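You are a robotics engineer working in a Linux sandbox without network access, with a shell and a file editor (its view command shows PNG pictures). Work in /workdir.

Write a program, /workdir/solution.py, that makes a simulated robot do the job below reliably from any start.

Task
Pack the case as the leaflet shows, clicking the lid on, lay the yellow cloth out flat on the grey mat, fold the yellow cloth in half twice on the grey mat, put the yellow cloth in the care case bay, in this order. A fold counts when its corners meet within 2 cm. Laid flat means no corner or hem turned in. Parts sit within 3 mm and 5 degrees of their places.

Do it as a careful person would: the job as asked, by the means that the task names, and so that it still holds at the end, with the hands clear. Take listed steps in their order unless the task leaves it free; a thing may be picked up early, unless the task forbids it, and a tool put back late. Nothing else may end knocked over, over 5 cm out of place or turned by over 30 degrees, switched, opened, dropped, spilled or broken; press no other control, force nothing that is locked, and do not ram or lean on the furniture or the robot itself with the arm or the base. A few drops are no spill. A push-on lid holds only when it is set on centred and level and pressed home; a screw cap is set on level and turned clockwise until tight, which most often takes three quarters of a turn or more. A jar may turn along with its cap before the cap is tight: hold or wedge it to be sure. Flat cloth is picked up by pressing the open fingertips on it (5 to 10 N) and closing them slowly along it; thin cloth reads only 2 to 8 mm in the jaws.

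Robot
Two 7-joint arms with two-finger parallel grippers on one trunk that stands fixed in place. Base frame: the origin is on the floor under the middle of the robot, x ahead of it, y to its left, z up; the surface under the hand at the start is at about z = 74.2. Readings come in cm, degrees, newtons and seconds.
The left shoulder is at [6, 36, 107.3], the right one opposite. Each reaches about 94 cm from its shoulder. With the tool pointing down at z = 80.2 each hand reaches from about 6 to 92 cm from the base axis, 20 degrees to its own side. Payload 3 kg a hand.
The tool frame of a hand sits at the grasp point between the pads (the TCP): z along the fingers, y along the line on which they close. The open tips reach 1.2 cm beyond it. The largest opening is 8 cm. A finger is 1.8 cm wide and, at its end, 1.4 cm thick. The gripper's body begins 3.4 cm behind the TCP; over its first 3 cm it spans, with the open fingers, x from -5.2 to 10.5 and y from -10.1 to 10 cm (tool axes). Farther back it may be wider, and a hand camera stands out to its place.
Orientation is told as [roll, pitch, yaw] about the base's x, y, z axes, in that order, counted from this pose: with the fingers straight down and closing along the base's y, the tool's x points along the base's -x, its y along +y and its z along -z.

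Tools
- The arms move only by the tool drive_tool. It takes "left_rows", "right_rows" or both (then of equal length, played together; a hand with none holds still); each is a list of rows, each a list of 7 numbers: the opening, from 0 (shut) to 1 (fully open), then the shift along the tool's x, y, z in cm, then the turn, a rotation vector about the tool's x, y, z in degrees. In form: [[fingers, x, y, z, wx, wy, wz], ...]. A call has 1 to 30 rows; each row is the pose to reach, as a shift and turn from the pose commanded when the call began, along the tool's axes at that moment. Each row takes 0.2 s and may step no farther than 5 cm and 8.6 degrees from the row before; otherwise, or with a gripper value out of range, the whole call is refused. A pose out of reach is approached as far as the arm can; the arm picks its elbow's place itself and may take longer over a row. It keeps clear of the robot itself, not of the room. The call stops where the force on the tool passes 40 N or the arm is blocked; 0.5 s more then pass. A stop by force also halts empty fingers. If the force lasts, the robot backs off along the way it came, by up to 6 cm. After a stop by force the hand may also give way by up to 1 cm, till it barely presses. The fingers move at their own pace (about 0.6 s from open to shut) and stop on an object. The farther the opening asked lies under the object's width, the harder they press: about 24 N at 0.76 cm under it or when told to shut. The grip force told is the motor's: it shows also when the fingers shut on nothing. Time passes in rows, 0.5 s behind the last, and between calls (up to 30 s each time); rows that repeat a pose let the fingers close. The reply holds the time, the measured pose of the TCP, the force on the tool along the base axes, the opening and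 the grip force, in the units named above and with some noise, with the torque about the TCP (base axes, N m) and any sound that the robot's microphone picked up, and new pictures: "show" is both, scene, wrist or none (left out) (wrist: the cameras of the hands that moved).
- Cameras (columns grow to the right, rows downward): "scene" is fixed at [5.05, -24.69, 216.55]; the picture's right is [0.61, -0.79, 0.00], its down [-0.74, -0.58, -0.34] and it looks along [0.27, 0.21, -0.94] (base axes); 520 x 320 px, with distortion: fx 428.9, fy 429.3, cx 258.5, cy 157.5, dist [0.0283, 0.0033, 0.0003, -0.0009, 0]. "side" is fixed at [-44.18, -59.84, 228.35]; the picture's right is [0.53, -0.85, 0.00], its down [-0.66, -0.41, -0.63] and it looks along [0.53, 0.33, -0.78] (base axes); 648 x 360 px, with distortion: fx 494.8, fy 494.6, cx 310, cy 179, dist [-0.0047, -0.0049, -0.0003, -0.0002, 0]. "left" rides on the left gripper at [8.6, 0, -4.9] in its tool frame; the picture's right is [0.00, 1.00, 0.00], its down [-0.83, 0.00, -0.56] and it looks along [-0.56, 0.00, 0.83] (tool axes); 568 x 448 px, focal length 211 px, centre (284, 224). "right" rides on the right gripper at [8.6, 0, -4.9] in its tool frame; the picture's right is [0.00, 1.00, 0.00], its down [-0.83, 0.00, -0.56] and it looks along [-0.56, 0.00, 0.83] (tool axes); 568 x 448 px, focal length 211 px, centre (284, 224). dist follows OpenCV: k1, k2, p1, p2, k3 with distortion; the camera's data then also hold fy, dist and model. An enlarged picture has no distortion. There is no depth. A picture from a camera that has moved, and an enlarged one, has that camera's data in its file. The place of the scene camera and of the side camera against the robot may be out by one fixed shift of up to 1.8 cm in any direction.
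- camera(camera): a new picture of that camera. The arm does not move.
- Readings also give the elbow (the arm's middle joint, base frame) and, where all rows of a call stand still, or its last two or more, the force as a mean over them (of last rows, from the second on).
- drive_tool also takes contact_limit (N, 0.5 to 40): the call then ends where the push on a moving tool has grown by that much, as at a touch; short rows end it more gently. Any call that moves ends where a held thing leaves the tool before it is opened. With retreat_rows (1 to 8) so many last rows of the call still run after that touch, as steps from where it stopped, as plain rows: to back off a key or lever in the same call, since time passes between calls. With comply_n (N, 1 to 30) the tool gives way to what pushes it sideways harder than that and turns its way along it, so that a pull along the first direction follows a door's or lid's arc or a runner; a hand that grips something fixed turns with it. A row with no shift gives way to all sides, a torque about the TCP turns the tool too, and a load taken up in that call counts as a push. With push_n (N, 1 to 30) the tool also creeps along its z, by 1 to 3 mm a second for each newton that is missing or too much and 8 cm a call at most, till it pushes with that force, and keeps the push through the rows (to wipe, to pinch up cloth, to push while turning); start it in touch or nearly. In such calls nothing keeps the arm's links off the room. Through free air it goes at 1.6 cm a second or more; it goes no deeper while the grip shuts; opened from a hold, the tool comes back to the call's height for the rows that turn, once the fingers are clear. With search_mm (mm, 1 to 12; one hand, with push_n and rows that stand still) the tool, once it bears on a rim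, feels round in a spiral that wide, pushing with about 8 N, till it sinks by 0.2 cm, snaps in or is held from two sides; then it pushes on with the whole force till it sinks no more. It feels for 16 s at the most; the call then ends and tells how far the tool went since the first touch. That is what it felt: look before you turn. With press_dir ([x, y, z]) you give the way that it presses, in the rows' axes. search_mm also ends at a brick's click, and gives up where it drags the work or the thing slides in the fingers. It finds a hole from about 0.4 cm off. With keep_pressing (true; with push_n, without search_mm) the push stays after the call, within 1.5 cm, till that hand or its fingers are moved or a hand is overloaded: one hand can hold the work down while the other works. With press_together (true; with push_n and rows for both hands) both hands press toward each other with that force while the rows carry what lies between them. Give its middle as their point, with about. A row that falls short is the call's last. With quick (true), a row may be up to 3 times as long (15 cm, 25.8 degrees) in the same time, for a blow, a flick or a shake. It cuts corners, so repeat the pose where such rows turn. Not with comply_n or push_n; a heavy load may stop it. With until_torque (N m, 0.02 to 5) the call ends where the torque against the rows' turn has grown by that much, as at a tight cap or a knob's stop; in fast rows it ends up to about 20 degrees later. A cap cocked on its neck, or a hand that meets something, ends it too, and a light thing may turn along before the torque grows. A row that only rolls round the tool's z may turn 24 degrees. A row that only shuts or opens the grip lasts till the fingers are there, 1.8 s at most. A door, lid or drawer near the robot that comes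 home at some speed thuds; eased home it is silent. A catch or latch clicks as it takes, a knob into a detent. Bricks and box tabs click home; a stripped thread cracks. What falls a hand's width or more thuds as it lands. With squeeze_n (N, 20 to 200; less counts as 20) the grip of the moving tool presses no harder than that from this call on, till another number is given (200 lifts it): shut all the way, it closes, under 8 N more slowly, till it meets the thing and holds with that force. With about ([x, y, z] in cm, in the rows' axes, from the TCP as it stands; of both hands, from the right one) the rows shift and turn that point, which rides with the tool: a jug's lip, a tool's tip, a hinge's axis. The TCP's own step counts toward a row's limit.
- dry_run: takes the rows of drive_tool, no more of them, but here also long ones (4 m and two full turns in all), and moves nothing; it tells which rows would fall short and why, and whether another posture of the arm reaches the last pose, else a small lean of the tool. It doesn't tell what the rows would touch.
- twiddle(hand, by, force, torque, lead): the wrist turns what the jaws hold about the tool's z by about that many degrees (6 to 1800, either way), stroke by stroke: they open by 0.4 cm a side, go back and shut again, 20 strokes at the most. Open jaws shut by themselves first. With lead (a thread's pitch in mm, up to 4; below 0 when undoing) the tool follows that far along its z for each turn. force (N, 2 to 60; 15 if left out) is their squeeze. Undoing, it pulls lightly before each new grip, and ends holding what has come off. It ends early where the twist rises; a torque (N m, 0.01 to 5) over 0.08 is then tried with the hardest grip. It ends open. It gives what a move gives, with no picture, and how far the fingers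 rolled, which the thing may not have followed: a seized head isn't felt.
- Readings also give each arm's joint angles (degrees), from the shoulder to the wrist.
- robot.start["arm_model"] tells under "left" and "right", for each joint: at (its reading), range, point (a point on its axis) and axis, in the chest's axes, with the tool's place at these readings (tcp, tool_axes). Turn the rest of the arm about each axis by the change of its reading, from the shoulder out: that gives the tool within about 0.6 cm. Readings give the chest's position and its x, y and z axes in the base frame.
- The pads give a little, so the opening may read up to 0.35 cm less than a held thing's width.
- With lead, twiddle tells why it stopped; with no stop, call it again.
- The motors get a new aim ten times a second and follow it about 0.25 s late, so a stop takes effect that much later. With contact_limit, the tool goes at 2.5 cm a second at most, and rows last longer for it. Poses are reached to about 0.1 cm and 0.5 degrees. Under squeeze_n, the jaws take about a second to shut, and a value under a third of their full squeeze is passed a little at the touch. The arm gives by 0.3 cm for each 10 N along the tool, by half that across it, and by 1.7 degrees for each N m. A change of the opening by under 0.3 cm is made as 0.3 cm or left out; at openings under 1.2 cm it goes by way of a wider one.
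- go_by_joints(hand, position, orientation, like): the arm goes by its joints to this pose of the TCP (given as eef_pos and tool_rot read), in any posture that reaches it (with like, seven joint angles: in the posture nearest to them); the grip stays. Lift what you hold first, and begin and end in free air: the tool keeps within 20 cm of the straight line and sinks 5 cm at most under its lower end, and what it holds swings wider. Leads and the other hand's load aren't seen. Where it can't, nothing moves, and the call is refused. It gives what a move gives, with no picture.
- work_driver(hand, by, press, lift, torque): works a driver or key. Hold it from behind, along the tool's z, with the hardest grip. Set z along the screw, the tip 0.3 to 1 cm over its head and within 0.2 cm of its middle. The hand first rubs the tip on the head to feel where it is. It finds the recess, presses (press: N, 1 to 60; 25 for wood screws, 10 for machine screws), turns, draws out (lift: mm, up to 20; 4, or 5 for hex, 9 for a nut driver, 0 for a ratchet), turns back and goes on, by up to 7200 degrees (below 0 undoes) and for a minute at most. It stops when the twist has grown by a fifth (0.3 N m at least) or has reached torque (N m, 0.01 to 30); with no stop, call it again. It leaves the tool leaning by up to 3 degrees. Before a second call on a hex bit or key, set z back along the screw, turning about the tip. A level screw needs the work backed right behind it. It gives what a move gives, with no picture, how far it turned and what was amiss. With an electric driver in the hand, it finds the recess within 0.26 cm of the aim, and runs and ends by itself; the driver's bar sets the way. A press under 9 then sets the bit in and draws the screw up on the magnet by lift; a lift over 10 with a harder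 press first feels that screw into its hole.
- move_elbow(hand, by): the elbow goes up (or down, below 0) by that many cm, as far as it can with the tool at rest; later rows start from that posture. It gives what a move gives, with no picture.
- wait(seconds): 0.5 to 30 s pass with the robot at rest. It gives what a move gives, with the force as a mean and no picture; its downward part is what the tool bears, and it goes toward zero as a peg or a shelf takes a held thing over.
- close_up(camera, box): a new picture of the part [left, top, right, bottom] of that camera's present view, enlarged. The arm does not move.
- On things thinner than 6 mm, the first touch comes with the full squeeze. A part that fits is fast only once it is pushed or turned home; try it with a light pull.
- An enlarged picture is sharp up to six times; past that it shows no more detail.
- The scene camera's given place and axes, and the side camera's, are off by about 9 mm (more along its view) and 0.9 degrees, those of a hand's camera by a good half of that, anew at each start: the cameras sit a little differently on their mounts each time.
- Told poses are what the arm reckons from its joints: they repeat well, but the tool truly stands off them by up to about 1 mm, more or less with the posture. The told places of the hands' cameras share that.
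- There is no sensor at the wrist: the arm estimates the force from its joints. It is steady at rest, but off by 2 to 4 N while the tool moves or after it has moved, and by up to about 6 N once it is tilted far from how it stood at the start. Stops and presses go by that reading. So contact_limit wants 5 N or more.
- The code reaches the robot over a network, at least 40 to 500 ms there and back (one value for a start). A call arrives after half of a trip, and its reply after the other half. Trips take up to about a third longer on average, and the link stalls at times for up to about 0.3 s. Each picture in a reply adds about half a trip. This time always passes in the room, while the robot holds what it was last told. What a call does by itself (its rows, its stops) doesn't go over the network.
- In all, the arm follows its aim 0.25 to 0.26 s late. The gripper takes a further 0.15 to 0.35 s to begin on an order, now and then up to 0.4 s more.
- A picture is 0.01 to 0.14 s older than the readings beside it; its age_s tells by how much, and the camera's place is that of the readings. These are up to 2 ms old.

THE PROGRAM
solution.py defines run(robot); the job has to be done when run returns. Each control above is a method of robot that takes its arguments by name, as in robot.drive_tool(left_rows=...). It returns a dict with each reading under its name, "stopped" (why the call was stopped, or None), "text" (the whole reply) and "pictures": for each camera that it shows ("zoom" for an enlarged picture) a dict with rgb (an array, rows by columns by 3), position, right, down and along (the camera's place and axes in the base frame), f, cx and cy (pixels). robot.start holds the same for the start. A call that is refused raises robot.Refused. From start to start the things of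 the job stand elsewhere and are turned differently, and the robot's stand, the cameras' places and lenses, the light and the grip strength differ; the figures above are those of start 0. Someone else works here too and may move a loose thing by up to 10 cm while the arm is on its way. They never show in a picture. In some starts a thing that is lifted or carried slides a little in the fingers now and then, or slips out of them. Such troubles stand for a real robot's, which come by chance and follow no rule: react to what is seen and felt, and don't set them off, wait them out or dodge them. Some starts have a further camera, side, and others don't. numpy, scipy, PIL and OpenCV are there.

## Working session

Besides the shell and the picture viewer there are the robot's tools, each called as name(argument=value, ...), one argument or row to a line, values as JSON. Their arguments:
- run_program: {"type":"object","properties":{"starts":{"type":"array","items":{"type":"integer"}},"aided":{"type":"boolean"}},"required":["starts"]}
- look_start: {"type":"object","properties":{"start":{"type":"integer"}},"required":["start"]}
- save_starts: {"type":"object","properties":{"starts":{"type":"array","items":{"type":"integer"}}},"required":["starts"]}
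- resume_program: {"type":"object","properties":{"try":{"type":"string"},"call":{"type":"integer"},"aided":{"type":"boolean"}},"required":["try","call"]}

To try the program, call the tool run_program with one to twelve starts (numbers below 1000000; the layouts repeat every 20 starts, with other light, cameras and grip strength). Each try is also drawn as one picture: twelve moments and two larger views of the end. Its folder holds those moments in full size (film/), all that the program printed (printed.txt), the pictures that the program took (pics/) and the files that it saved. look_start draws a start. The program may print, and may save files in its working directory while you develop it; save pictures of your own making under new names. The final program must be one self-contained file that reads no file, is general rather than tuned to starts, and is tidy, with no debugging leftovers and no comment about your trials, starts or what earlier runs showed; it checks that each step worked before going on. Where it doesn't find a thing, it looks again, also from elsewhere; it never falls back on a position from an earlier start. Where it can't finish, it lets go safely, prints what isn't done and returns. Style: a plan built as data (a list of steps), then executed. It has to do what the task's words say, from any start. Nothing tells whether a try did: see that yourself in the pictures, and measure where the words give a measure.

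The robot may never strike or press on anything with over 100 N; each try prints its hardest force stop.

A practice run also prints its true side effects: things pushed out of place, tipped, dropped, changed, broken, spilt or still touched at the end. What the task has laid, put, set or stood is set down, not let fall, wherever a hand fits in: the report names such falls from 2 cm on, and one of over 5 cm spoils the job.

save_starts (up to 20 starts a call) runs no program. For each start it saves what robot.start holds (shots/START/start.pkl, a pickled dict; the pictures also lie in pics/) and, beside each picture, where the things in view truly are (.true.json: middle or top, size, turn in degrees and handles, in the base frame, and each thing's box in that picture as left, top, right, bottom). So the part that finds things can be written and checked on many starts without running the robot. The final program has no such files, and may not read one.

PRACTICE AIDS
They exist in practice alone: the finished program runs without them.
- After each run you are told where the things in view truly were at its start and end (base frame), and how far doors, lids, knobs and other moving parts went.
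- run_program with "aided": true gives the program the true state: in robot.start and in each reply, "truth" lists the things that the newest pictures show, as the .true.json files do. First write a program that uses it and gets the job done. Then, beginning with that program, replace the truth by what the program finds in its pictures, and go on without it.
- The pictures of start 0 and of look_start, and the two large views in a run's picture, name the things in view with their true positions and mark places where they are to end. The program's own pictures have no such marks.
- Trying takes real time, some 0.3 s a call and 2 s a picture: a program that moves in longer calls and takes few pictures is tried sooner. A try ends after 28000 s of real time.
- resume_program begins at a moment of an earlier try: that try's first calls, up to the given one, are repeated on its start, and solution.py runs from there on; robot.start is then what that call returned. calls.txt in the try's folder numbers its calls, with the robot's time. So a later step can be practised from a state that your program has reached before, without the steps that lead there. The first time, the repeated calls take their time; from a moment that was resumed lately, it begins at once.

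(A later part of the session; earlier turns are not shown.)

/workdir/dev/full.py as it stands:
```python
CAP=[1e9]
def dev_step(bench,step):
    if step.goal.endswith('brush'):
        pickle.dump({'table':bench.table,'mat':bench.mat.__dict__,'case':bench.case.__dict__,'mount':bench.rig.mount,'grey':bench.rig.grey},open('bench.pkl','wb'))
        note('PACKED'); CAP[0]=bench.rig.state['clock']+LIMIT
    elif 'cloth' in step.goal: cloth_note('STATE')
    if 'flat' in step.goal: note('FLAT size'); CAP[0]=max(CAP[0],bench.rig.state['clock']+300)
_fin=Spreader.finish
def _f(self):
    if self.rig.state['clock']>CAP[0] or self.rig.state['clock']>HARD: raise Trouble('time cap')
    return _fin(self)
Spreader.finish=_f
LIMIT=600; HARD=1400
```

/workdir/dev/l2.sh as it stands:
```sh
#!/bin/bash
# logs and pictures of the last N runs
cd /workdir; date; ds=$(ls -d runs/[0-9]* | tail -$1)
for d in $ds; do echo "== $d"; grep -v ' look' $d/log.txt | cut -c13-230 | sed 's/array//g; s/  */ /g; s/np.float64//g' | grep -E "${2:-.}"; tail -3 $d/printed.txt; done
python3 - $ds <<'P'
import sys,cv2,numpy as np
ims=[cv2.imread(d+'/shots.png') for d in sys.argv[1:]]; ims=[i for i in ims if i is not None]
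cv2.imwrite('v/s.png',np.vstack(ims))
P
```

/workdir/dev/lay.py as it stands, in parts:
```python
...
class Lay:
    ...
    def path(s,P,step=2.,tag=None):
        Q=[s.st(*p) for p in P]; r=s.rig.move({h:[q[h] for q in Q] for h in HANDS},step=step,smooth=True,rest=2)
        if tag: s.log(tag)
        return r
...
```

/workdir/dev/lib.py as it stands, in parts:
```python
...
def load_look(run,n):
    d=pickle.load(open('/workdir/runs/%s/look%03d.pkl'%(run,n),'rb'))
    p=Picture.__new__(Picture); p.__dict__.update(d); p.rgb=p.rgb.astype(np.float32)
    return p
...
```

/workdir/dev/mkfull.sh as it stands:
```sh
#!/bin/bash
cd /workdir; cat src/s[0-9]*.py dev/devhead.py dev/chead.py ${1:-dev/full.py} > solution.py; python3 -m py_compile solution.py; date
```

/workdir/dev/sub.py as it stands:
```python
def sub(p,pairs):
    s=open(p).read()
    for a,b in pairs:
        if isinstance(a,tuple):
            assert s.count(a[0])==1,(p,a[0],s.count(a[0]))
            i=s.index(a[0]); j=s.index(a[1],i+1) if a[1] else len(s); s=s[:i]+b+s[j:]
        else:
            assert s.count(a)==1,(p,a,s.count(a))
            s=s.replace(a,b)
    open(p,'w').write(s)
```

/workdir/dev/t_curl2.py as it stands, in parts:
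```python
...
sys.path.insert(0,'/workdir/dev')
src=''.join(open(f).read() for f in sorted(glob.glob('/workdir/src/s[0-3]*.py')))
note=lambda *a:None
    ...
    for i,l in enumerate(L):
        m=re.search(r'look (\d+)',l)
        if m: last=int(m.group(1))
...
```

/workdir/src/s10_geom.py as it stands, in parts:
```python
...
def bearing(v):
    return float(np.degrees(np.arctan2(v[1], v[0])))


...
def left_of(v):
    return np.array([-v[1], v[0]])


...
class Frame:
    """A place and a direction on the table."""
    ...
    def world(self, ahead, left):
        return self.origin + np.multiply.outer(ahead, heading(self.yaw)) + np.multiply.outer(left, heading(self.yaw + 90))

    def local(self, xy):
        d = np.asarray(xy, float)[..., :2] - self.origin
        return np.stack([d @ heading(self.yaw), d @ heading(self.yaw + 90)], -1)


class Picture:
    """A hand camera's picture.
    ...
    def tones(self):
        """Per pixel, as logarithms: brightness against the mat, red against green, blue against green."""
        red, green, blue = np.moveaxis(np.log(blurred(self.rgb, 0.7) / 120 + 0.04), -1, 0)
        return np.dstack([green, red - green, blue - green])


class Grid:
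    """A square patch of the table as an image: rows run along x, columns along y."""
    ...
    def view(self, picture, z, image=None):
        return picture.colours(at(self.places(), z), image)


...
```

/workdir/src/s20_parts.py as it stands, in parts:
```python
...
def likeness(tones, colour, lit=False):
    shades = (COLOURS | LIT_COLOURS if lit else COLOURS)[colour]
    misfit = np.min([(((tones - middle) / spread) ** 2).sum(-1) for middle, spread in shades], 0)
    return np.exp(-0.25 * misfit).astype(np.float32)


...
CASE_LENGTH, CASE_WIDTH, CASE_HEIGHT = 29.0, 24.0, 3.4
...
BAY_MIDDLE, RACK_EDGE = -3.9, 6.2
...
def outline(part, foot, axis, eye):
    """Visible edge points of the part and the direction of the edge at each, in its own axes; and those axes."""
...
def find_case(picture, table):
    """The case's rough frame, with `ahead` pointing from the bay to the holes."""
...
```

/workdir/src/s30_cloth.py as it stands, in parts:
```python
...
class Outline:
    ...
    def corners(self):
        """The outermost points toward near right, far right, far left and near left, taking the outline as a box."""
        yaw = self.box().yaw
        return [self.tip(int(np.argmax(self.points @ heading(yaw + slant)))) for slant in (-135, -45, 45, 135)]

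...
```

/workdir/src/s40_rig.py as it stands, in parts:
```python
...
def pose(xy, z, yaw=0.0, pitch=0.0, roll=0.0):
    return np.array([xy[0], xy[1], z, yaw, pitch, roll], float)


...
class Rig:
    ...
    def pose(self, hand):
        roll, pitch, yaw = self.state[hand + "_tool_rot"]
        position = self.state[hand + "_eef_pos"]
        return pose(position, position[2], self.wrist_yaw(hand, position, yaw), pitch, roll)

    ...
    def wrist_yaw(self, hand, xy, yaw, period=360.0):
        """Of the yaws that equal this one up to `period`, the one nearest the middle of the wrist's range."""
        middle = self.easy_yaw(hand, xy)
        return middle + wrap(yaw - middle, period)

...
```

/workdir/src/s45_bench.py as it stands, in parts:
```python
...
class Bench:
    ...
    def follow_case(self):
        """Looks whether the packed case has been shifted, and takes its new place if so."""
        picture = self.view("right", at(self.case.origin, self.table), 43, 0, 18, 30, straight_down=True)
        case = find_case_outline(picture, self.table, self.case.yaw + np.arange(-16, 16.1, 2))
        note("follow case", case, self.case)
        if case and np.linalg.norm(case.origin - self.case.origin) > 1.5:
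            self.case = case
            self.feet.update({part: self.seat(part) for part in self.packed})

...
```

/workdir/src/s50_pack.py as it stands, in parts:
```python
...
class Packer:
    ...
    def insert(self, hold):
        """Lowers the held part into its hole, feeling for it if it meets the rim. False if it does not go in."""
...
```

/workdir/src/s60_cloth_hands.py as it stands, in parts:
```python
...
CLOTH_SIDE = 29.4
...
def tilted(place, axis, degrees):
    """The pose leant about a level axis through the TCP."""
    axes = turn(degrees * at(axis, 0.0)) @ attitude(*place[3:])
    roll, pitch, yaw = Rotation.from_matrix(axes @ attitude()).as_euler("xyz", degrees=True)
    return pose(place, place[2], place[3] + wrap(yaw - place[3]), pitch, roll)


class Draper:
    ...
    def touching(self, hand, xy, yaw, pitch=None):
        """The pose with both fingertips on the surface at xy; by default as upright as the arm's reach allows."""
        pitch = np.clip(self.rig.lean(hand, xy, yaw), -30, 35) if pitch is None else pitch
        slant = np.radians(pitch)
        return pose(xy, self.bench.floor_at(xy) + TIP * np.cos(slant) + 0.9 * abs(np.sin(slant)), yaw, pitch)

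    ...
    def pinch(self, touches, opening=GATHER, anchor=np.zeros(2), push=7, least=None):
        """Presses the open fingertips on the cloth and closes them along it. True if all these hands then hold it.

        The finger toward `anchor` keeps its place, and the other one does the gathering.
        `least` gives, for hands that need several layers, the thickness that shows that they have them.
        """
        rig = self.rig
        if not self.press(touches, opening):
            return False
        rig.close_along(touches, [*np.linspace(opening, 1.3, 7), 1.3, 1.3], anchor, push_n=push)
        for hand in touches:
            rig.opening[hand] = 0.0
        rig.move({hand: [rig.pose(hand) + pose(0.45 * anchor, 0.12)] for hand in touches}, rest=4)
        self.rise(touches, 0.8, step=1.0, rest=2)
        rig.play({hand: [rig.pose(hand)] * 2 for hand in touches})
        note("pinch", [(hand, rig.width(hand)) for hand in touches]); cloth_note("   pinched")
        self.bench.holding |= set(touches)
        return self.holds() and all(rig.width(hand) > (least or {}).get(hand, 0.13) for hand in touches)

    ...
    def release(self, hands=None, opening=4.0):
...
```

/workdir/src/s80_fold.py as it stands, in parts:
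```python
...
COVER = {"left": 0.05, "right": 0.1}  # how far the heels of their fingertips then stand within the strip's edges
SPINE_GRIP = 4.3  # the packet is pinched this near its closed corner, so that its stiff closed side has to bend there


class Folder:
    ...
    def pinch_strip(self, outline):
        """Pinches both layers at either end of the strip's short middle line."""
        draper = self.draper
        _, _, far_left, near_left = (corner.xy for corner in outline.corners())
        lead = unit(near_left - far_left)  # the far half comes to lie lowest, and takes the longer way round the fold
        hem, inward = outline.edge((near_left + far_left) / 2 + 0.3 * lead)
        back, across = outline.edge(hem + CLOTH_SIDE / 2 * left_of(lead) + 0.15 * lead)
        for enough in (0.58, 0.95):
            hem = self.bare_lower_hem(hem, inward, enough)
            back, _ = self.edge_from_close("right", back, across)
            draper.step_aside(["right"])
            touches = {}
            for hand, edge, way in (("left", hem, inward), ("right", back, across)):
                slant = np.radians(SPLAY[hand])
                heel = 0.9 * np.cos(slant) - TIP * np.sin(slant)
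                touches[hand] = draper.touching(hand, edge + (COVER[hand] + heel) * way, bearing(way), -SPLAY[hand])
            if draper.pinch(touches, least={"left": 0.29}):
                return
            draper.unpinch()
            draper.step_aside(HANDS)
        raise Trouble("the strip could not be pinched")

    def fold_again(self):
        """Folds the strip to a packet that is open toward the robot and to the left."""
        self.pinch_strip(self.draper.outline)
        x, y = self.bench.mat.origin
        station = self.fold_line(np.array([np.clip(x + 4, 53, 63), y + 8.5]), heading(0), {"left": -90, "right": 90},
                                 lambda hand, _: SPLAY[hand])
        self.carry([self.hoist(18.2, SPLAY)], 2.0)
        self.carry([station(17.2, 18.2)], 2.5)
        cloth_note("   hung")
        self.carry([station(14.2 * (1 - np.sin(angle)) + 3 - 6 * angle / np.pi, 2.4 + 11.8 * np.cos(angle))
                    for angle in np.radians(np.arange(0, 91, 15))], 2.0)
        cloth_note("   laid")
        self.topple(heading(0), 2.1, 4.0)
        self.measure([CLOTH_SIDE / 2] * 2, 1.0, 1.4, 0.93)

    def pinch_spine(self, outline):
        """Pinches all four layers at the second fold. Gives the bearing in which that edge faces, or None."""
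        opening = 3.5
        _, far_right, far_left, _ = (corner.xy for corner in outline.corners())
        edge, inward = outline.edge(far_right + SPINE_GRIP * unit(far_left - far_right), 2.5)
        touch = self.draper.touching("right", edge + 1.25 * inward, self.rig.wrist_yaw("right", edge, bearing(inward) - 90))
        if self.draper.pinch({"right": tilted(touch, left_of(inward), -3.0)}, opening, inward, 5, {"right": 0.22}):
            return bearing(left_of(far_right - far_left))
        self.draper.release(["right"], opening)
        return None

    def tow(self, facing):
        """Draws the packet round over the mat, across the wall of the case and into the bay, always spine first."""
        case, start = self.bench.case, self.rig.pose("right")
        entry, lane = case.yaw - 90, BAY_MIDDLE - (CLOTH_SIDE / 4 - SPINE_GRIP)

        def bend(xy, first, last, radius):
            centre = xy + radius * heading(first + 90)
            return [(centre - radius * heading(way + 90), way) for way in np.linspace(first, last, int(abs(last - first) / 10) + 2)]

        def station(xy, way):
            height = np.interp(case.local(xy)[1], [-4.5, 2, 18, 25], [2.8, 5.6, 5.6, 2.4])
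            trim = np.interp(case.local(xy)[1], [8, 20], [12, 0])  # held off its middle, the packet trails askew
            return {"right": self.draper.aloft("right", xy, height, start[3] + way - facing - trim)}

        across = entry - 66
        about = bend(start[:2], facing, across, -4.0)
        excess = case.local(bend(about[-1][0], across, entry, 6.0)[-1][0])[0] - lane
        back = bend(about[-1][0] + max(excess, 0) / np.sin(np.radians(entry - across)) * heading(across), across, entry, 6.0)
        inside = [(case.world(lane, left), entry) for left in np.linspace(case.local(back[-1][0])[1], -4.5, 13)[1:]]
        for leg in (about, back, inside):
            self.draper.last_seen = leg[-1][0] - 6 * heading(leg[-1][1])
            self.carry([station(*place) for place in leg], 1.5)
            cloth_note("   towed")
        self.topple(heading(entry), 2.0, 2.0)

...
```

```bash
cd /workdir; dev/l2.sh 3
```

```text
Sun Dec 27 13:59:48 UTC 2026
== runs/095_start22
restored 083_start22 Frame(origin=([51.13, -8.42]), yaw=0.0)
VARIANT 0 {'opening': 3.5, 'inset': 1.25, 'tilt': -3, 'push': 5, 'anchor': 1.7, 'along': 7.3, 'roll': 0}
start [[45.2,2.2,0.9],[45.3,2.1,0.2],[45.5,2.6,0.2],[46.1,2.6,0.1]] 0.27 0.9 {01:0.7,02:0.9,12:0.5,03:1.3,13:0.9,23:0.6}
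press ('r', ([58.57, -4.55, 87.45, 0. ]), ([-0.01, 0.07, 0.18]), (4.3))
 1.3 [[44.9,2.4,0.8],[45.1,2.3,0.2],[45.3,2.7,0.2],[46.0,2.7,0.1]] 0.24 2.1 {01:0.6,02:0.8,12:0.4,03:1.3,13:1.0,23:0.7}
 w 1.4 [56.8 -4.42 75.6 87.2 -0.1 3. ] [ 1.8 -0.4 4.6]
 lifted [[43.9,2.7,0.6],[44.2,2.5,0.2],[44.8,3.0,0.1],[45.5,2.9,0.1]] 0.24 2.7 {01:0.5,02:1.1,12:0.8,03:1.7,13:1.4,23:0.7}
 w 0.31 [56.2 -4.45 76.2 87.2 0.1 3.4 ] [-0.6 -0.2 -1.2]
 towed [[70.5,-6.7,0.6],[69.9,-6.5,0.2],[70.0,-7.0,0.2],[69.5,-7.4,0.0]] 0.23 3.5 {01:0.7,02:0.7,12:0.5,03:1.4,13:1.0,23:0.7}
 towed [[50.9,-14.8,0.6],[50.4,-14.7,0.2],[50.7,-15.2,0.2],[50.5,-15.7,0.1]] 0.22 6.2 {01:0.6,02:0.6,12:0.6,03:1.1,13:1.0,23:0.5}
 towed [[50.3,-34.0,1.0],[49.9,-34.2,0.6],[50.2,-34.4,0.6],[49.9,-34.5,0.5]] 0.24 3.5 {01:0.6,02:0.6,12:0.4,03:0.8,13:0.3,23:0.3}
 toppled [[50.4,-35.6,1.1],[50.0,-35.8,0.6],[50.3,-36.0,0.6],[50.0,-36.2,0.5]] 0.25 3.6 {01:0.7,02:0.6,12:0.4,03:0.9,13:0.4,23:0.4}
END size [15.1 15.09] area 219.64 sides [14.44 14.72 14.69 13.61] flaw [1.64 0.19 0.27 0.14] bend [0.44 0.16 0.21 0.46] [[33.8, -46.5], [47.7, -50.2], [50.5, -35.8], [36.1, -33.1]]
END [[50.4,-35.7,1.1],[50.0,-35.8,0.6],[50.3,-36.0,0.6],[50.0,-36.2,0.5]] 0.26 3.4 {01:0.6,02:0.6,12:0.4,03:0.9,13:0.4,23:0.4}
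== runs/096_start22
restored 083_start22 Frame(origin=([51.13, -8.42]), yaw=0.0)
VARIANT 1 {'opening': 3.5, 'inset': 1.25, 'tilt': -3, 'push': 5, 'anchor': 1.0, 'along': 7.3, 'roll': 20}
start [[45.2,2.2,0.9],[45.3,2.1,0.2],[45.5,2.6,0.2],[46.1,2.6,0.1]] 0.27 0.9 {01:0.7,02:0.9,12:0.5,03:1.3,13:0.9,23:0.6}
press ('r', ([58.57, -4.55, 87.45, 0. ]), ([-0.01, 0.07, 0.18]), (4.3))
 1.3 [[45.8,2.4,0.9],[45.3,2.1,0.2],[45.5,2.6,0.2],[46.1,2.6,0.1]] 0.24 2.8 {01:0.9,02:0.8,12:0.5,03:0.9,13:0.9,23:0.6}
 w 1.15 [ 57.18 -4.38 76.14 87.4 -0.3 -16.8 ] [ 3.7 -1.1 9.4]
 lifted [[44.9,2.7,0.7],[45.0,2.3,0.2],[45.3,2.8,0.2],[46.0,2.7,0.1]] 0.23 2.9 {01:0.6,02:0.6,12:0.6,03:1.3,13:1.1,23:0.7}
 w 0.34 [ 56.47 -4.49 76.59 87.4 0.3 -16.8 ] [-0.9 -0.4 -1.5]
 towed [[71.9,-9.0,0.6],[71.1,-8.3,0.1],[71.1,-8.5,0.0],[70.6,-8.2,-0.1]] 0.25 3.1 {01:1.2,02:1.1,12:0.2,03:1.7,13:0.5,23:0.6}
 towed [[52.4,-15.8,0.6],[51.4,-15.4,0.2],[51.4,-15.6,0.2],[50.9,-15.6,0.1]] 0.22 5.6 {01:1.1,02:1.1,12:0.2,03:1.6,13:0.5,23:0.5}
 towed [[50.9,-34.0,1.0],[49.8,-33.8,0.7],[49.8,-33.7,0.6],[49.3,-33.7,0.5]] 0.26 3.3 {01:1.2,02:1.2,12:0.1,03:1.7,13:0.5,23:0.5}
 toppled [[50.8,-35.5,1.0],[49.8,-35.2,0.7],[49.8,-35.2,0.6],[49.3,-35.2,0.5]] 0.26 3.8 {01:1.1,02:1.1,12:0.1,03:1.6,13:0.5,23:0.5}
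END size [16.07 16.59] area 229.6 sides [14.1 13.91 15.8 15.95] flaw [6.12 0.44 0.63 0.53] bend [3.02 0.29 0.58 0.8 ] [[33.9, -48.9], [48.0, -49.3], [51.0, -35.7], [35.4, -33.0]]
END [[50.8,-35.7,1.1],[49.8,-35.2,0.7],[49.8,-35.2,0.6],[49.3,-35.2,0.5]] 0.27 4.0 {01:1.2,02:1.2,12:0.1,03:1.7,13:0.5,23:0.5}
== runs/097_start22
restored 083_start22 Frame(origin=([51.13, -8.42]), yaw=0.0)
VARIANT 2 {'opening': 3.5, 'inset': 1.25, 'tilt': -3, 'push': 12, 'anchor': 1, 'along': 7.3, 'roll': 0}
start [[45.2,2.2,0.9],[45.3,2.1,0.2],[45.5,2.6,0.2],[46.1,2.6,0.1]] 0.27 0.9 {01:0.7,02:0.9,12:0.5,03:1.3,13:0.9,23:0.6}
press ('r', ([58.57, -4.55, 87.45, 0. ]), ([ 0.04, -0.02, 0.18]), (4.3))
 1.3 [[45.6,2.4,0.9],[45.3,2.1,0.3],[45.5,2.6,0.2],[46.1,2.6,0.1]] 0.26 0.9 {01:0.7,02:0.7,12:0.5,03:1.0,13:1.0,23:0.6}
 w 1.21 [57.87 -4.43 75.73 87.4 -0.2 2.3 ] [1.1 0.7 1.2]
 lifted [[45.4,2.4,0.9],[45.2,2.2,0.2],[45.3,2.7,0.2],[46.1,2.6,0.1]] 0.27 0.9 {01:0.8,02:0.8,12:0.5,03:1.1,13:1.0,23:0.8}
 w 0.0 [57.4 -4.45 76.59 87.4 -0.1 2.3 ] [-1. -0.2 -1. ]
```

View /workdir/v/s.png

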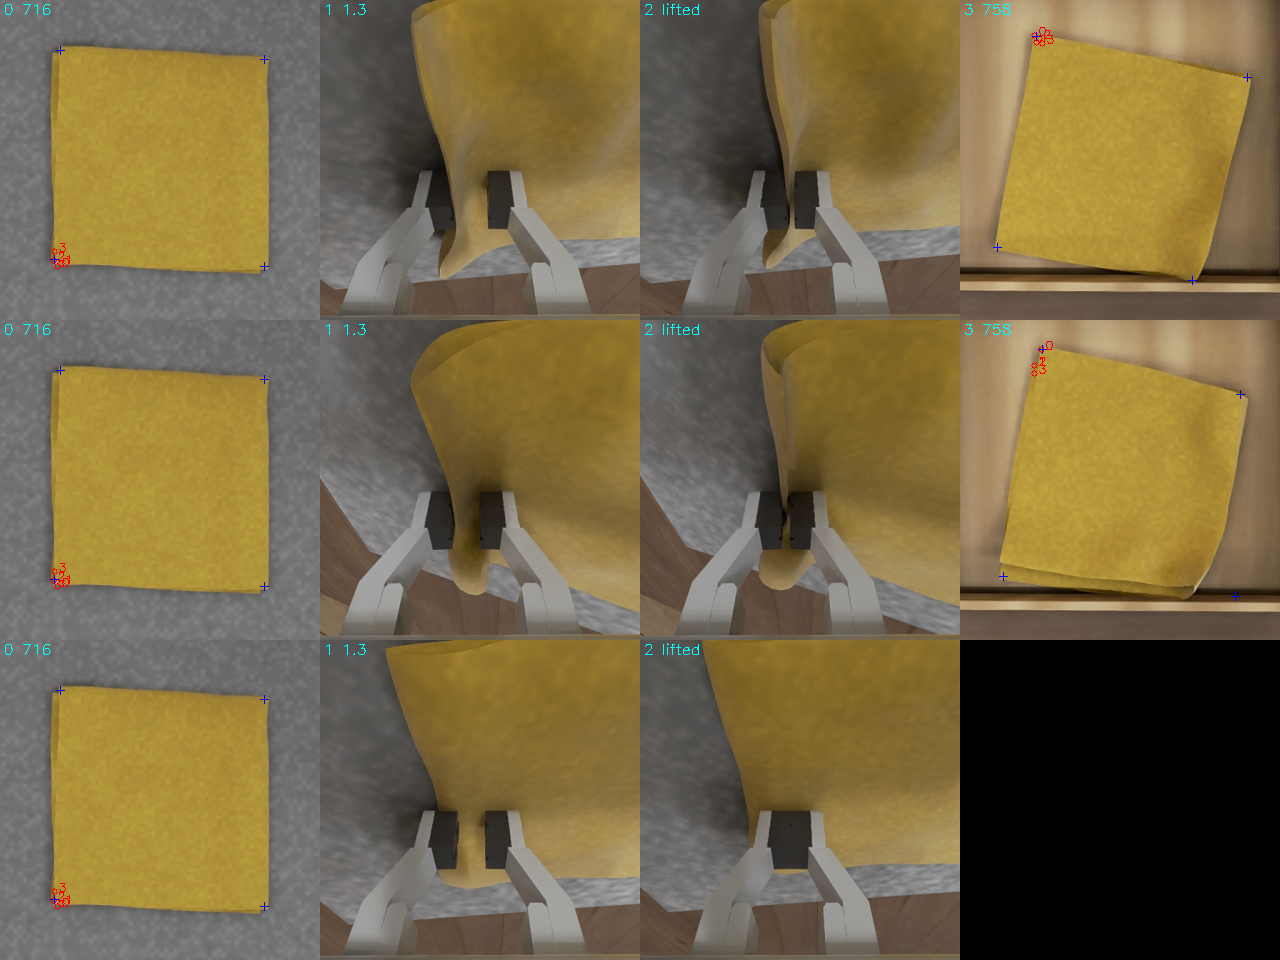

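```bash
cd /workdir; python3 - <<'EOF'
import sys; sys.path.insert(0,'dev')
from sub import sub
sub('src/s80_fold.py',[
('''SPINE_GRIP = 4.3  # the packet is pinched this near its closed corner, so that its stiff closed side has to bend there
''',''),
(('''    def pinch_spine(''','''    def tow('''),'''    def pinch_spine(self, outline):
        """Pinches all four layers at the middle of the second fold. Gives the bearing in which that edge faces, or None.

        The inner finger draws the top layer away from the fold, which then curls up instead of buckling.
        """
        opening = 3.5
        _, far_right, far_left, _ = (corner.xy for corner in outline.corners())
        edge, inward = outline.edge((far_right + far_left) / 2)
        touch = self.draper.touching("right", edge + 1.25 * inward, self.rig.wrist_yaw("right", edge, bearing(inward) - 90))
        if self.draper.pinch({"right": tilted(touch, left_of(inward), -3.0)}, opening, 1.6 * inward, 5, {"right": 0.22}):
            return bearing(left_of(far_right - far_left))
        self.draper.release(["right"], opening)
        return None

'''),
('entry, lane = case.yaw - 90, BAY_MIDDLE - (CLOTH_SIDE / 4 - SPINE_GRIP)','entry = case.yaw - 90'),
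('''            trim = np.interp(case.local(xy)[1], [8, 20], [12, 0])  # held off its middle, the packet trails askew
''',''),
(' - facing - trim)',' - facing)'),
('[-1][0])[0] - lane','[-1][0])[0] - BAY_MIDDLE'),
('case.world(lane, left)','case.world(BAY_MIDDLE, left)'),
('[-4.5, 2, 18, 25]','[-4.5, 2, 15, 21]'),
('/ 2 + 0.3 * lead)','/ 2 + 0.42 * lead)'),
('+ 0.15 * lead)','+ 0.1 * lead)'),
('y + 8.5]','y + 7]'),
('entry - 66','entry - 62'),
])
sub('src/s60_cloth_hands.py',[
('''pose(0.45 * anchor, 0.12)''','''pose(0.45 * anchor / max(np.linalg.norm(anchor), 1), 0.12)'''),
('''The finger toward `anchor` keeps its place, and the other one does the gathering.''','''The finger toward a unit `anchor` keeps its place, and the other one does the gathering; a longer one draws it that way.'''),
])
EOF
grep -h 'follow case' runs/0[89]*/log.txt | cut -c13- | sed 's/Frame(origin=array//g'; sed -n '/^def find_rectangle/,/^def /p' src/s10_geom.py src/s20_parts.py; sed -n 215,293p src/s20_parts.py; grep -n 'look' runs/094_start22/log.txt | head -3
```

```text
follow case ([ 49.71, -39.6 ]), yaw=-4.387101430329082) ([ 48.2 , -40.97]), yaw=-0.38710143032908206)
follow case ([ 49.33, -44.34]), yaw=0.03177597919508912) ([ 48.  , -45.97]), yaw=0.03177597919508912)
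follow case ([ 54.25, -29.14]), yaw=4.059093833439121) ([ 53.05, -31.05]), yaw=0.05909383343912111)
follow case ([ 54.14, -29.54]), yaw=2.2436467665524873) ([ 52.91, -31.27]), yaw=0.2436467665524873)
follow case ([ 59.47, -35.23]), yaw=-3.5078483910466502) ([ 57.89, -36.24]), yaw=0.49215160895334975)
follow case ([ 59.2 , -34.29]), yaw=4.01978595250209) ([ 57.95, -36.19]), yaw=0.019785952502090254)
follow case ([ 49.37, -39.31]), yaw=1.612898569670918) ([ 48.2 , -40.97]), yaw=-0.38710143032908206)
def find_rectangle(contrast, grid, length, width, yaws):
    """The rectangle that is high in `contrast` within and low just outside, with its weakest side's step."""
    contrast = np.nan_to_num(contrast, nan=float(np.nanmedian(contrast))).astype(np.float32)
    stencil = Grid((0, 0), np.hypot(length, width) / 2 + 2.5, grid.density)
    stencil.size |= 1
    offsets = stencil.places() - stencil.places().mean((0, 1))
    best = (-np.inf, None, 0.0)
    for yaw in yaws:
        local = Frame(np.zeros(2), yaw).local(offsets)
        sides = []
        for axis, sign in ((0, 1), (0, -1), (1, 1), (1, -1)):
            out = sign * local[..., axis] - (length, width)[axis] / 2
            kernel = -out * np.exp(-out ** 2 / 1.2) * (np.abs(local[..., 1 - axis]) < (width, length)[axis] / 2)
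            kernel = np.where(kernel > 0, kernel / kernel[kernel > 0].sum(), -kernel / kernel[kernel < 0].sum())
            sides.append(cv2.filter2D(contrast, -1, kernel.astype(np.float32), borderType=cv2.BORDER_REPLICATE))
        cell, score = peak(np.mean(sides, 0) + np.min(sides, 0))
        if score > best[0]:
            weakest = float(np.min(sides, 0)[tuple(np.round(cell).astype(int))])
            best = (score, Frame(grid.places(cell), float(yaw)), weakest)
    return best[1], best[2]


# ---------------------------------------------------------------- the mat and the camera mounts

MAT_SIDE = 36.0
MAT_THICKNESS = 0.2


def find_mat(picture, z):
            level = (heights > low) & (heights < high)
            inside, outside = level & (out < -0.15), level & (out > 0.3) & (out < 1.0)
            scores.append(cv2.filter2D(image, -1, (inside / inside.sum() - 0.6 * outside / outside.sum()).astype(np.float32)))
        cell, score = peak((np.mean(scores, 0) + np.min(scores, 0)) / 2)
        if score > best[2]:
            best = (grid.places(cell), float(yaw), score)
    return best


def find_case_outline(picture, table, yaws):
    grid = Grid(picture.position, 55, 2.5)
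    pine = likeness(grid.view(picture, table + CASE_HEIGHT - 1, picture.tones()), "pine")
    case, step = find_rectangle(pine, grid, CASE_LENGTH, CASE_WIDTH, yaws)
    return case if step > 0.1 else None


def find_case(picture, table):
    """The case's rough frame, with `ahead` pointing from the bay to the holes."""
    case = find_case_outline(picture, table, np.arange(-90, 90, 3))
    if case is None:
        return None
    return max((find_holes(picture, Frame(case.origin, case.yaw + flip), table, list(HOLES), 3.0, 6) for flip in (0, 180)),
               key=lambda result: result[1])[0]


def find_holes(picture, case, table, parts, shift, swing):
    """The frame near `case` in which these parts' holes look darkest against their rims, and by how much."""
    shade = picture.tones()[..., 0].copy()
    grid = Grid(case.world(HOLE_ROW, 0.0), shift, 5)
    ring = heading(np.arange(0, 360, 20)).T
    best = (case, -np.inf)
    for yaw in case.yaw + np.arange(-swing, swing + 0.1, 1.5):
        steps = []
        for left, radius in (HOLES[part] for part in parts):
            centres = (grid.places() + left * heading(yaw + 90))[:, :, None]
            inner, outer = (picture.colours(at(centres + r * ring, table + CASE_RACK), shade)
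                            for r in (radius - 0.2, radius + 0.2))
            steps.append(np.clip(np.nan_to_num(outer - inner), -0.2, 0.2).mean(-1))
        cell, score = peak(np.mean(steps, 0))
        if score > best[1]:
            best = (Frame(grid.places(cell) - HOLE_ROW * heading(yaw), float(yaw)), score)
    return best


def fit_hole(picture, centre, radius, standing):
    """The exact middle of a hole near `centre`, and the share of its rim that was found.

    `standing` lists (part, foot) of upright parts that may hide some of the rim.
    """
    angles = np.arange(0, 360, 6)
    rim, tangents = at(radius * heading(angles).T, 0.0), at(heading(angles + 90).T, 0.0)

    def model(near):
        shown = np.ones(len(rim), bool)
        for part, foot in standing:
            shown &= ~behind(part, rim + at(near, centre[2]) - foot, picture.position - foot, 0.2)
        shown |= shown.sum() < 10
        return lambda trial: (rim[shown] + at(trial, centre[2]), tangents[shown])

    return fit_edges(picture, model, centre[:2], (0.45, 0.25, 0.15, 0.1))


def fit_case(picture, case, table, parts, standing=(), focus=0.0):
    """The case's exact frame from these parts' holes, truest near the place `focus` of their row; or None."""
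    lefts = np.array([HOLES[part][0] for part in parts])
    expected = at(case.world(HOLE_ROW, lefts), table + CASE_RACK)
    middles, shares = map(np.array, zip(*(fit_hole(picture, centre, HOLES[part][1], standing)
                                          for centre, part in zip(expected, parts))))
    found = shares > np.where(np.linalg.norm(middles - expected[:, :2], axis=1) < 0.3, 0.58, 0.8)
    if not found[np.argmin(np.abs(lefts - focus))] and found.sum() < 2:
        return None
    lefts, middles, shares = lefts[found], middles[found], shares[found]
    yaw = bearing(np.polyfit(lefts, middles, 1)[0]) - 90 if np.ptp(lefts) > 10 else case.yaw
    origins = middles - Frame(np.zeros(2), yaw).world(HOLE_ROW, lefts)
    if np.ptp(origins, axis=0).max() > 0.5:
        return None
    return Frame(np.average(origins, 0, shares ** 4 / (4 + (lefts - focus) ** 2)), yaw)


2: 718.1    5    look 1 right
4: 721.7    8    look 2 right
15: 763.8  164    look 3 right
```

```bash
cd /workdir; cat dev/lib.py | head -40; cat > dev/t_follow.py <<'EOF'
import glob,pickle,re,sys
exec(''.join(open(f).read() for f in sorted(glob.glob('src/s[0-3]*.py'))))
note=lambda *a:None
np.set_printoptions(precision=2,suppress=True)
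def load(f):
    d=pickle.load(open(f,'rb')); p=Picture.__new__(Picture); p.__dict__.update(d); p.rgb=p.rgb.astype(np.float32); return p
items=[]
for lg in sorted(glob.glob('runs/0[89]*/log.txt')):
    L=open(lg).read().split('\n')
    for i,l in enumerate(L):
        if 'follow case' in l:
            n=int(re.search(r'look (\d+)',L[i-1]).group(1)); m=re.findall(r'array\(\[(.*?),(.*?)\]\), yaw=([-\d.e]+)',l)[-1]
            items.append((lg[:-7]+'look%03d.pkl'%n,Frame(np.array(m[:2],float),float(m[2]))))
ims=[]
for f,c in items:
    p=load(f); g=Grid(c.origin,20,8)
    v=g.view(p,74+3.4); pine=likeness(g.view(p,74+3.4,p.tones()),'pine')
    ims.append(np.vstack([np.clip(np.nan_to_num(v),0,255),np.repeat(np.nan_to_num(pine)[...,None],3,2)*255])[:,::-1])
cv2.imwrite('v/s.png',np.hstack(ims[:4]).astype(np.uint8)[...,::-1])
EOF
python3 dev/t_follow.py; sed -n '/^class Picture/,/^class Grid/p' src/s10_geom.py; sed -n '/^def fit_edges/,/^def find_rect/p' src/s10_geom.py;  sed -n '/^def find_mat/,/^def cal/p' src/s10_geom.py src/s20_parts.py
```

```text
import glob, pickle, sys
sys.path.insert(0,'/workdir/dev')
from util import *
def note(*a): print(*a)
_src=''.join(open(f).read() for f in sorted(glob.glob('/workdir/src/s[0-8]*.py')))
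exec(compile(_src,'solution_src','exec'))
np.set_printoptions(precision=2,suppress=True,linewidth=200)
def load_look(run,n):
    d=pickle.load(open('/workdir/runs/%s/look%03d.pkl'%(run,n),'rb'))
    p=Picture.__new__(Picture); p.__dict__.update(d); p.rgb=p.rgb.astype(np.float32)
    return p
def img(p,gain=1.0):
    return np.clip(np.nan_to_num(p.rgb)*gain,0,255).astype(np.uint8).copy()
def dots(im,uv,col=(0,255,255),r=1):
    for u in np.asarray(uv).reshape(-1,2):
        if np.isfinite(u).all() and np.abs(u).max()<1e4: cv2.circle(im,(int(round(u[0])),int(round(u[1]))),r,col,-1)
    return im
class Picture:
    """A hand camera's picture.

    `mount` corrects the told camera pose by a shift and a turn in camera axes.
    `grey` is the mat's colour in this camera and sets the white balance.
    """

    def __init__(self, data, mount=np.zeros(6), grey=np.full(3, 120.0)):
        self.rgb = np.asarray(data["rgb"], np.float32) * (120 / grey).astype(np.float32)
        self.f, self.centre = float(data["f"]), np.array([data["cx"], data["cy"]], float) - 0.5
        self.told_position = np.array(data["position"], float)
        self.told_axes = np.array([data["right"], data["down"], data["along"]], float).T
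        self.remount(mount)

    def remount(self, mount):
        self.position = self.told_position + self.told_axes @ mount[:3]
        self.axes = self.told_axes @ turn(mount[3:])
        return self

    def pixels(self, points):
        d = (np.asarray(points, float) - self.position) @ self.axes
        return self.centre + self.f * d[..., :2] / np.maximum(d[..., 2:], 1e-3)

    def on_plane(self, pixels, z):
        d = at((np.asarray(pixels, float) - self.centre) / self.f, 1.0) @ self.axes.T
        return (self.position + d * ((z - self.position[2]) / d[..., 2])[..., None])[..., :2]

    def colours(self, points, image=None):
        """What the picture shows at these points in space; NaN outside it."""
        image = self.rgb if image is None else image
        uv = self.pixels(points).astype(np.float32)
        flat = uv.reshape(-1, 2)
        rows = np.resize(flat, (-(-len(flat) // 1024), 1024, 2))
        out = cv2.remap(image, rows, None, cv2.INTER_LINEAR, borderMode=cv2.BORDER_REPLICATE)
        out = out.reshape((-1,) + image.shape[2:])[:len(flat)]
        out[((flat < 0) | (flat > np.array(image.shape[1::-1]) - 1)).any(1)] = np.nan
        return out.reshape(uv.shape[:-1] + image.shape[2:])

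    def hide(self, corners, margin):
        """Blanks the convex solid with these corners, widened by `margin` degrees."""
        mask = np.zeros(self.rgb.shape[:2], np.uint8)
        hull = cv2.convexHull(np.clip(self.pixels(corners), -2e4, 2e4).round().astype(np.int32))
        cv2.fillConvexPoly(mask, hull, 1)
        cv2.polylines(mask, [hull], True, 1, 1 + int(2 * self.f * np.radians(margin)))
        self.rgb[mask > 0] = np.nan

    def tones(self):
        """Per pixel, as logarithms: brightness against the mat, red against green, blue against green."""
        red, green, blue = np.moveaxis(np.log(blurred(self.rgb, 0.7) / 120 + 0.04), -1, 0)
        return np.dstack([green, red - green, blue - green])


class Grid:
def find_mat(picture, z):
    grid = Grid(picture.position, 60, 2.5)
    grey = -np.clip(warmth(grid.view(picture, z)), -0.3, 0.35)
    mat, _ = find_rectangle(grey, grid, MAT_SIDE, MAT_SIDE, np.arange(-44, 46, 3))
    mat, step = find_rectangle(grey, grid, MAT_SIDE, MAT_SIDE, mat.yaw + np.arange(-2, 2.1, 0.5))
    return mat if step > 0.04 else None


def mat_landmarks(pictures, mat, z):
    """Spots of the mat's grain that are seen in several pictures: (spot, picture, pixel) triples."""
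    grid = Grid(mat.origin, 24, 6)
    patch, reach = 15, 24
    grains = []
    for picture in pictures:
        grey = np.log(picture.rgb.mean(2) + 10)
        view = grid.view(picture, z, grey)
        view = np.nan_to_num(view, nan=float(np.nanmean(view)))
        grains.append(np.clip(blurred(view, 0.8) - blurred(view, 4), -0.06, 0.06))
    sightings, spots = [], 0
    for first, grain in enumerate(grains):
        for ahead in np.arange(-14, 14.1, 4.6):
            for left in np.arange(-14, 14.1, 4.6):
                r, c = np.round(grid.cells(mat.world(ahead, left))).astype(int)
                sample = grain[r - patch:r + patch + 1, c - patch:c + patch + 1]
                if min(r, c) < patch + reach or sample.std() < 0.003:
                    continue
                seen = [(first, np.array([r, c], float))]
                for other in range(first + 1, len(grains)):
                    area = grains[other][r - patch - reach:r + patch + reach + 1, c - patch - reach:c + patch + reach + 1]
                    cell, likeness = peak(cv2.matchTemplate(area, sample, cv2.TM_CCOEFF_NORMED))
                    if likeness > 0.6:
                        seen.append((other, cell + [r - reach, c - reach]))
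                if len(seen) > 1:
                    sightings += [(spots, i, pictures[i].pixels(at(grid.places(cell), z))) for i, cell in seen]
                    spots += 1
    return sightings


def calibrate(pictures, mat, z):
```

View /workdir/v/s.png

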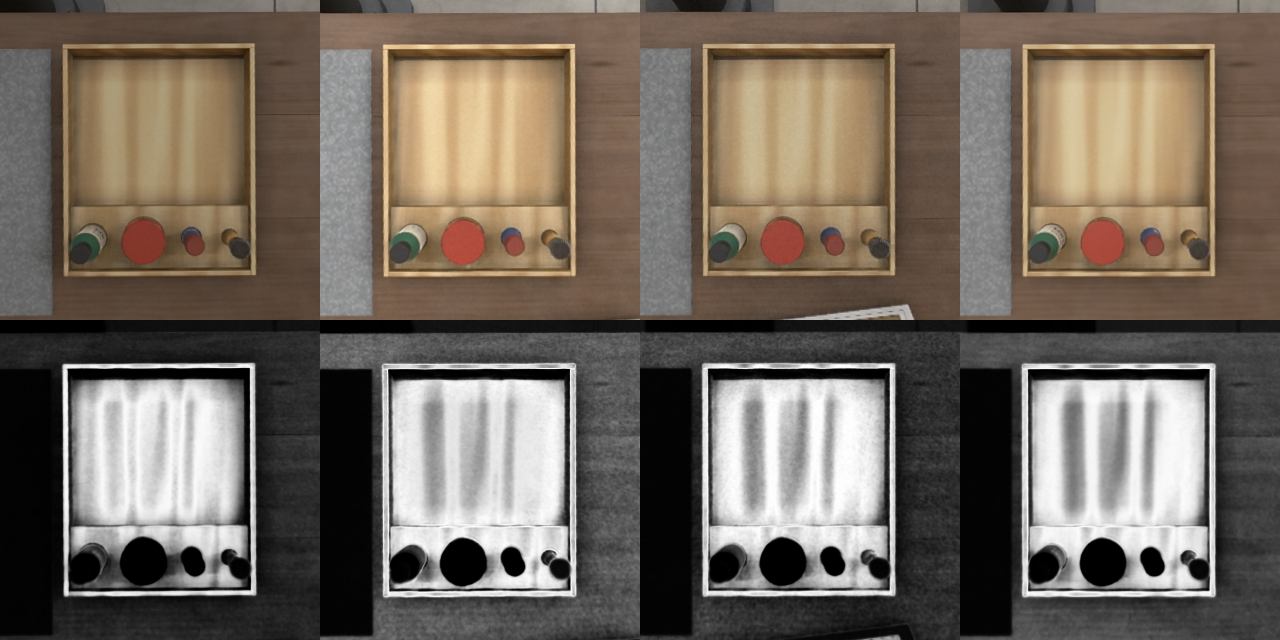

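```bash
cd /workdir; python3 - <<'EOF'
import sys; sys.path.insert(0,'dev')
from sub import sub
sub('src/s10_geom.py',[
('def find_rectangle(contrast, grid, length, width, yaws):','def find_rectangle(contrast, grid, length, width, yaws, blur=0.77):'),
('np.exp(-out ** 2 / 1.2)','np.exp(-(out / blur) ** 2 / 2)'),
])
sub('src/s20_parts.py',[
(('def find_case_outline(','def find_case('),'''def find_case_rim(picture, case, table):
    """The frame, near `case`, that the top of the case's walls has in a picture from above; or None."""
    grid = Grid(case.origin, 30, 5)
    pine = likeness(grid.view(picture, table + CASE_HEIGHT, picture.tones()), "pine")
    case, step = find_rectangle(pine, grid, CASE_LENGTH, CASE_WIDTH, case.yaw + np.arange(-15, 15.1, 1.5), 0.3)
    return case if step > 0.2 else None


'''),
('''    case = find_case_outline(picture, table, np.arange(-90, 90, 3))
    if case is None:
        return None
''','''    grid = Grid(picture.position, 55, 2.5)
    pine = likeness(grid.view(picture, table + CASE_HEIGHT - 1, picture.tones()), "pine")
    case, step = find_rectangle(pine, grid, CASE_LENGTH, CASE_WIDTH, np.arange(-90, 90, 3))
    if step < 0.1:
        return None
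'''),
])
sub('src/s45_bench.py',[
('find_case_outline(picture, self.table, self.case.yaw + np.arange(-16, 16.1, 2))','find_case_rim(picture, self.case, self.table)'),
('self.case.origin) > 1.5:','self.case.origin) > 0.7:'),
])
EOF
grep -n find_case_outline src/*; cat >> dev/t_follow.py <<'EOF'
import time
for f,c in items:
    p=load(f); t=time.time()
    for d in ([0,0],[6,-7]):
        g=Frame(c.origin+d,c.yaw+d[0]); grid=Grid(g.origin,30,5); pine=likeness(grid.view(p,77.4,p.tones()),'pine')
        r=find_rectangle(pine,grid,29,24,g.yaw+np.arange(-15,15.1,1.5),.3); print(r[0].origin-c.origin,r[0].yaw-c.yaw,round(r[1],2),round(time.time()-t,1))
EOF
python3 dev/t_follow.py
```

```text
[-0.06  0.06] 0.0 0.58 1.2
[-0.06  0.06] 0.0 0.58 2.2
[-0.02  0.07] 0.0 0.37 1.4
[-0.02  0.07] 0.0 0.37 3.4
[-0.08  0.14] 0.0 0.56 1.6
[-0.08  0.14] 0.0 0.56 2.7
[-0.01  0.18] 0.0 0.41 1.9
[-0.01  0.18] 0.0 0.41 3.6
[0.14 0.2 ] 0.0 0.49 1.4
[0.14 0.2 ] 0.0 0.49 2.6
[0.07 0.1 ] 0.0 0.58 1.7
[0.07 0.1 ] 0.0 0.58 2.7
[-0.1   0.05] 0.0 0.58 1.2
[-0.1   0.05] 0.0 0.58 2.4
```

```bash
cd /workdir; dev/mkfull.sh; timeout 500 python3 dev/mock.py '[(46,-18),(61,2)]' x 2>&1 | grep -E 'ok|Error|Trouble'; du -sh runs; df -h /workdir | tail -1; cp -r src dev/src_bak2
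```

```text
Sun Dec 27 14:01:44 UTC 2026
ok 735.7999999999997
ok 732.7
7.7G	runs
/dev/vda        252G  9.2G   72G  12% /
```

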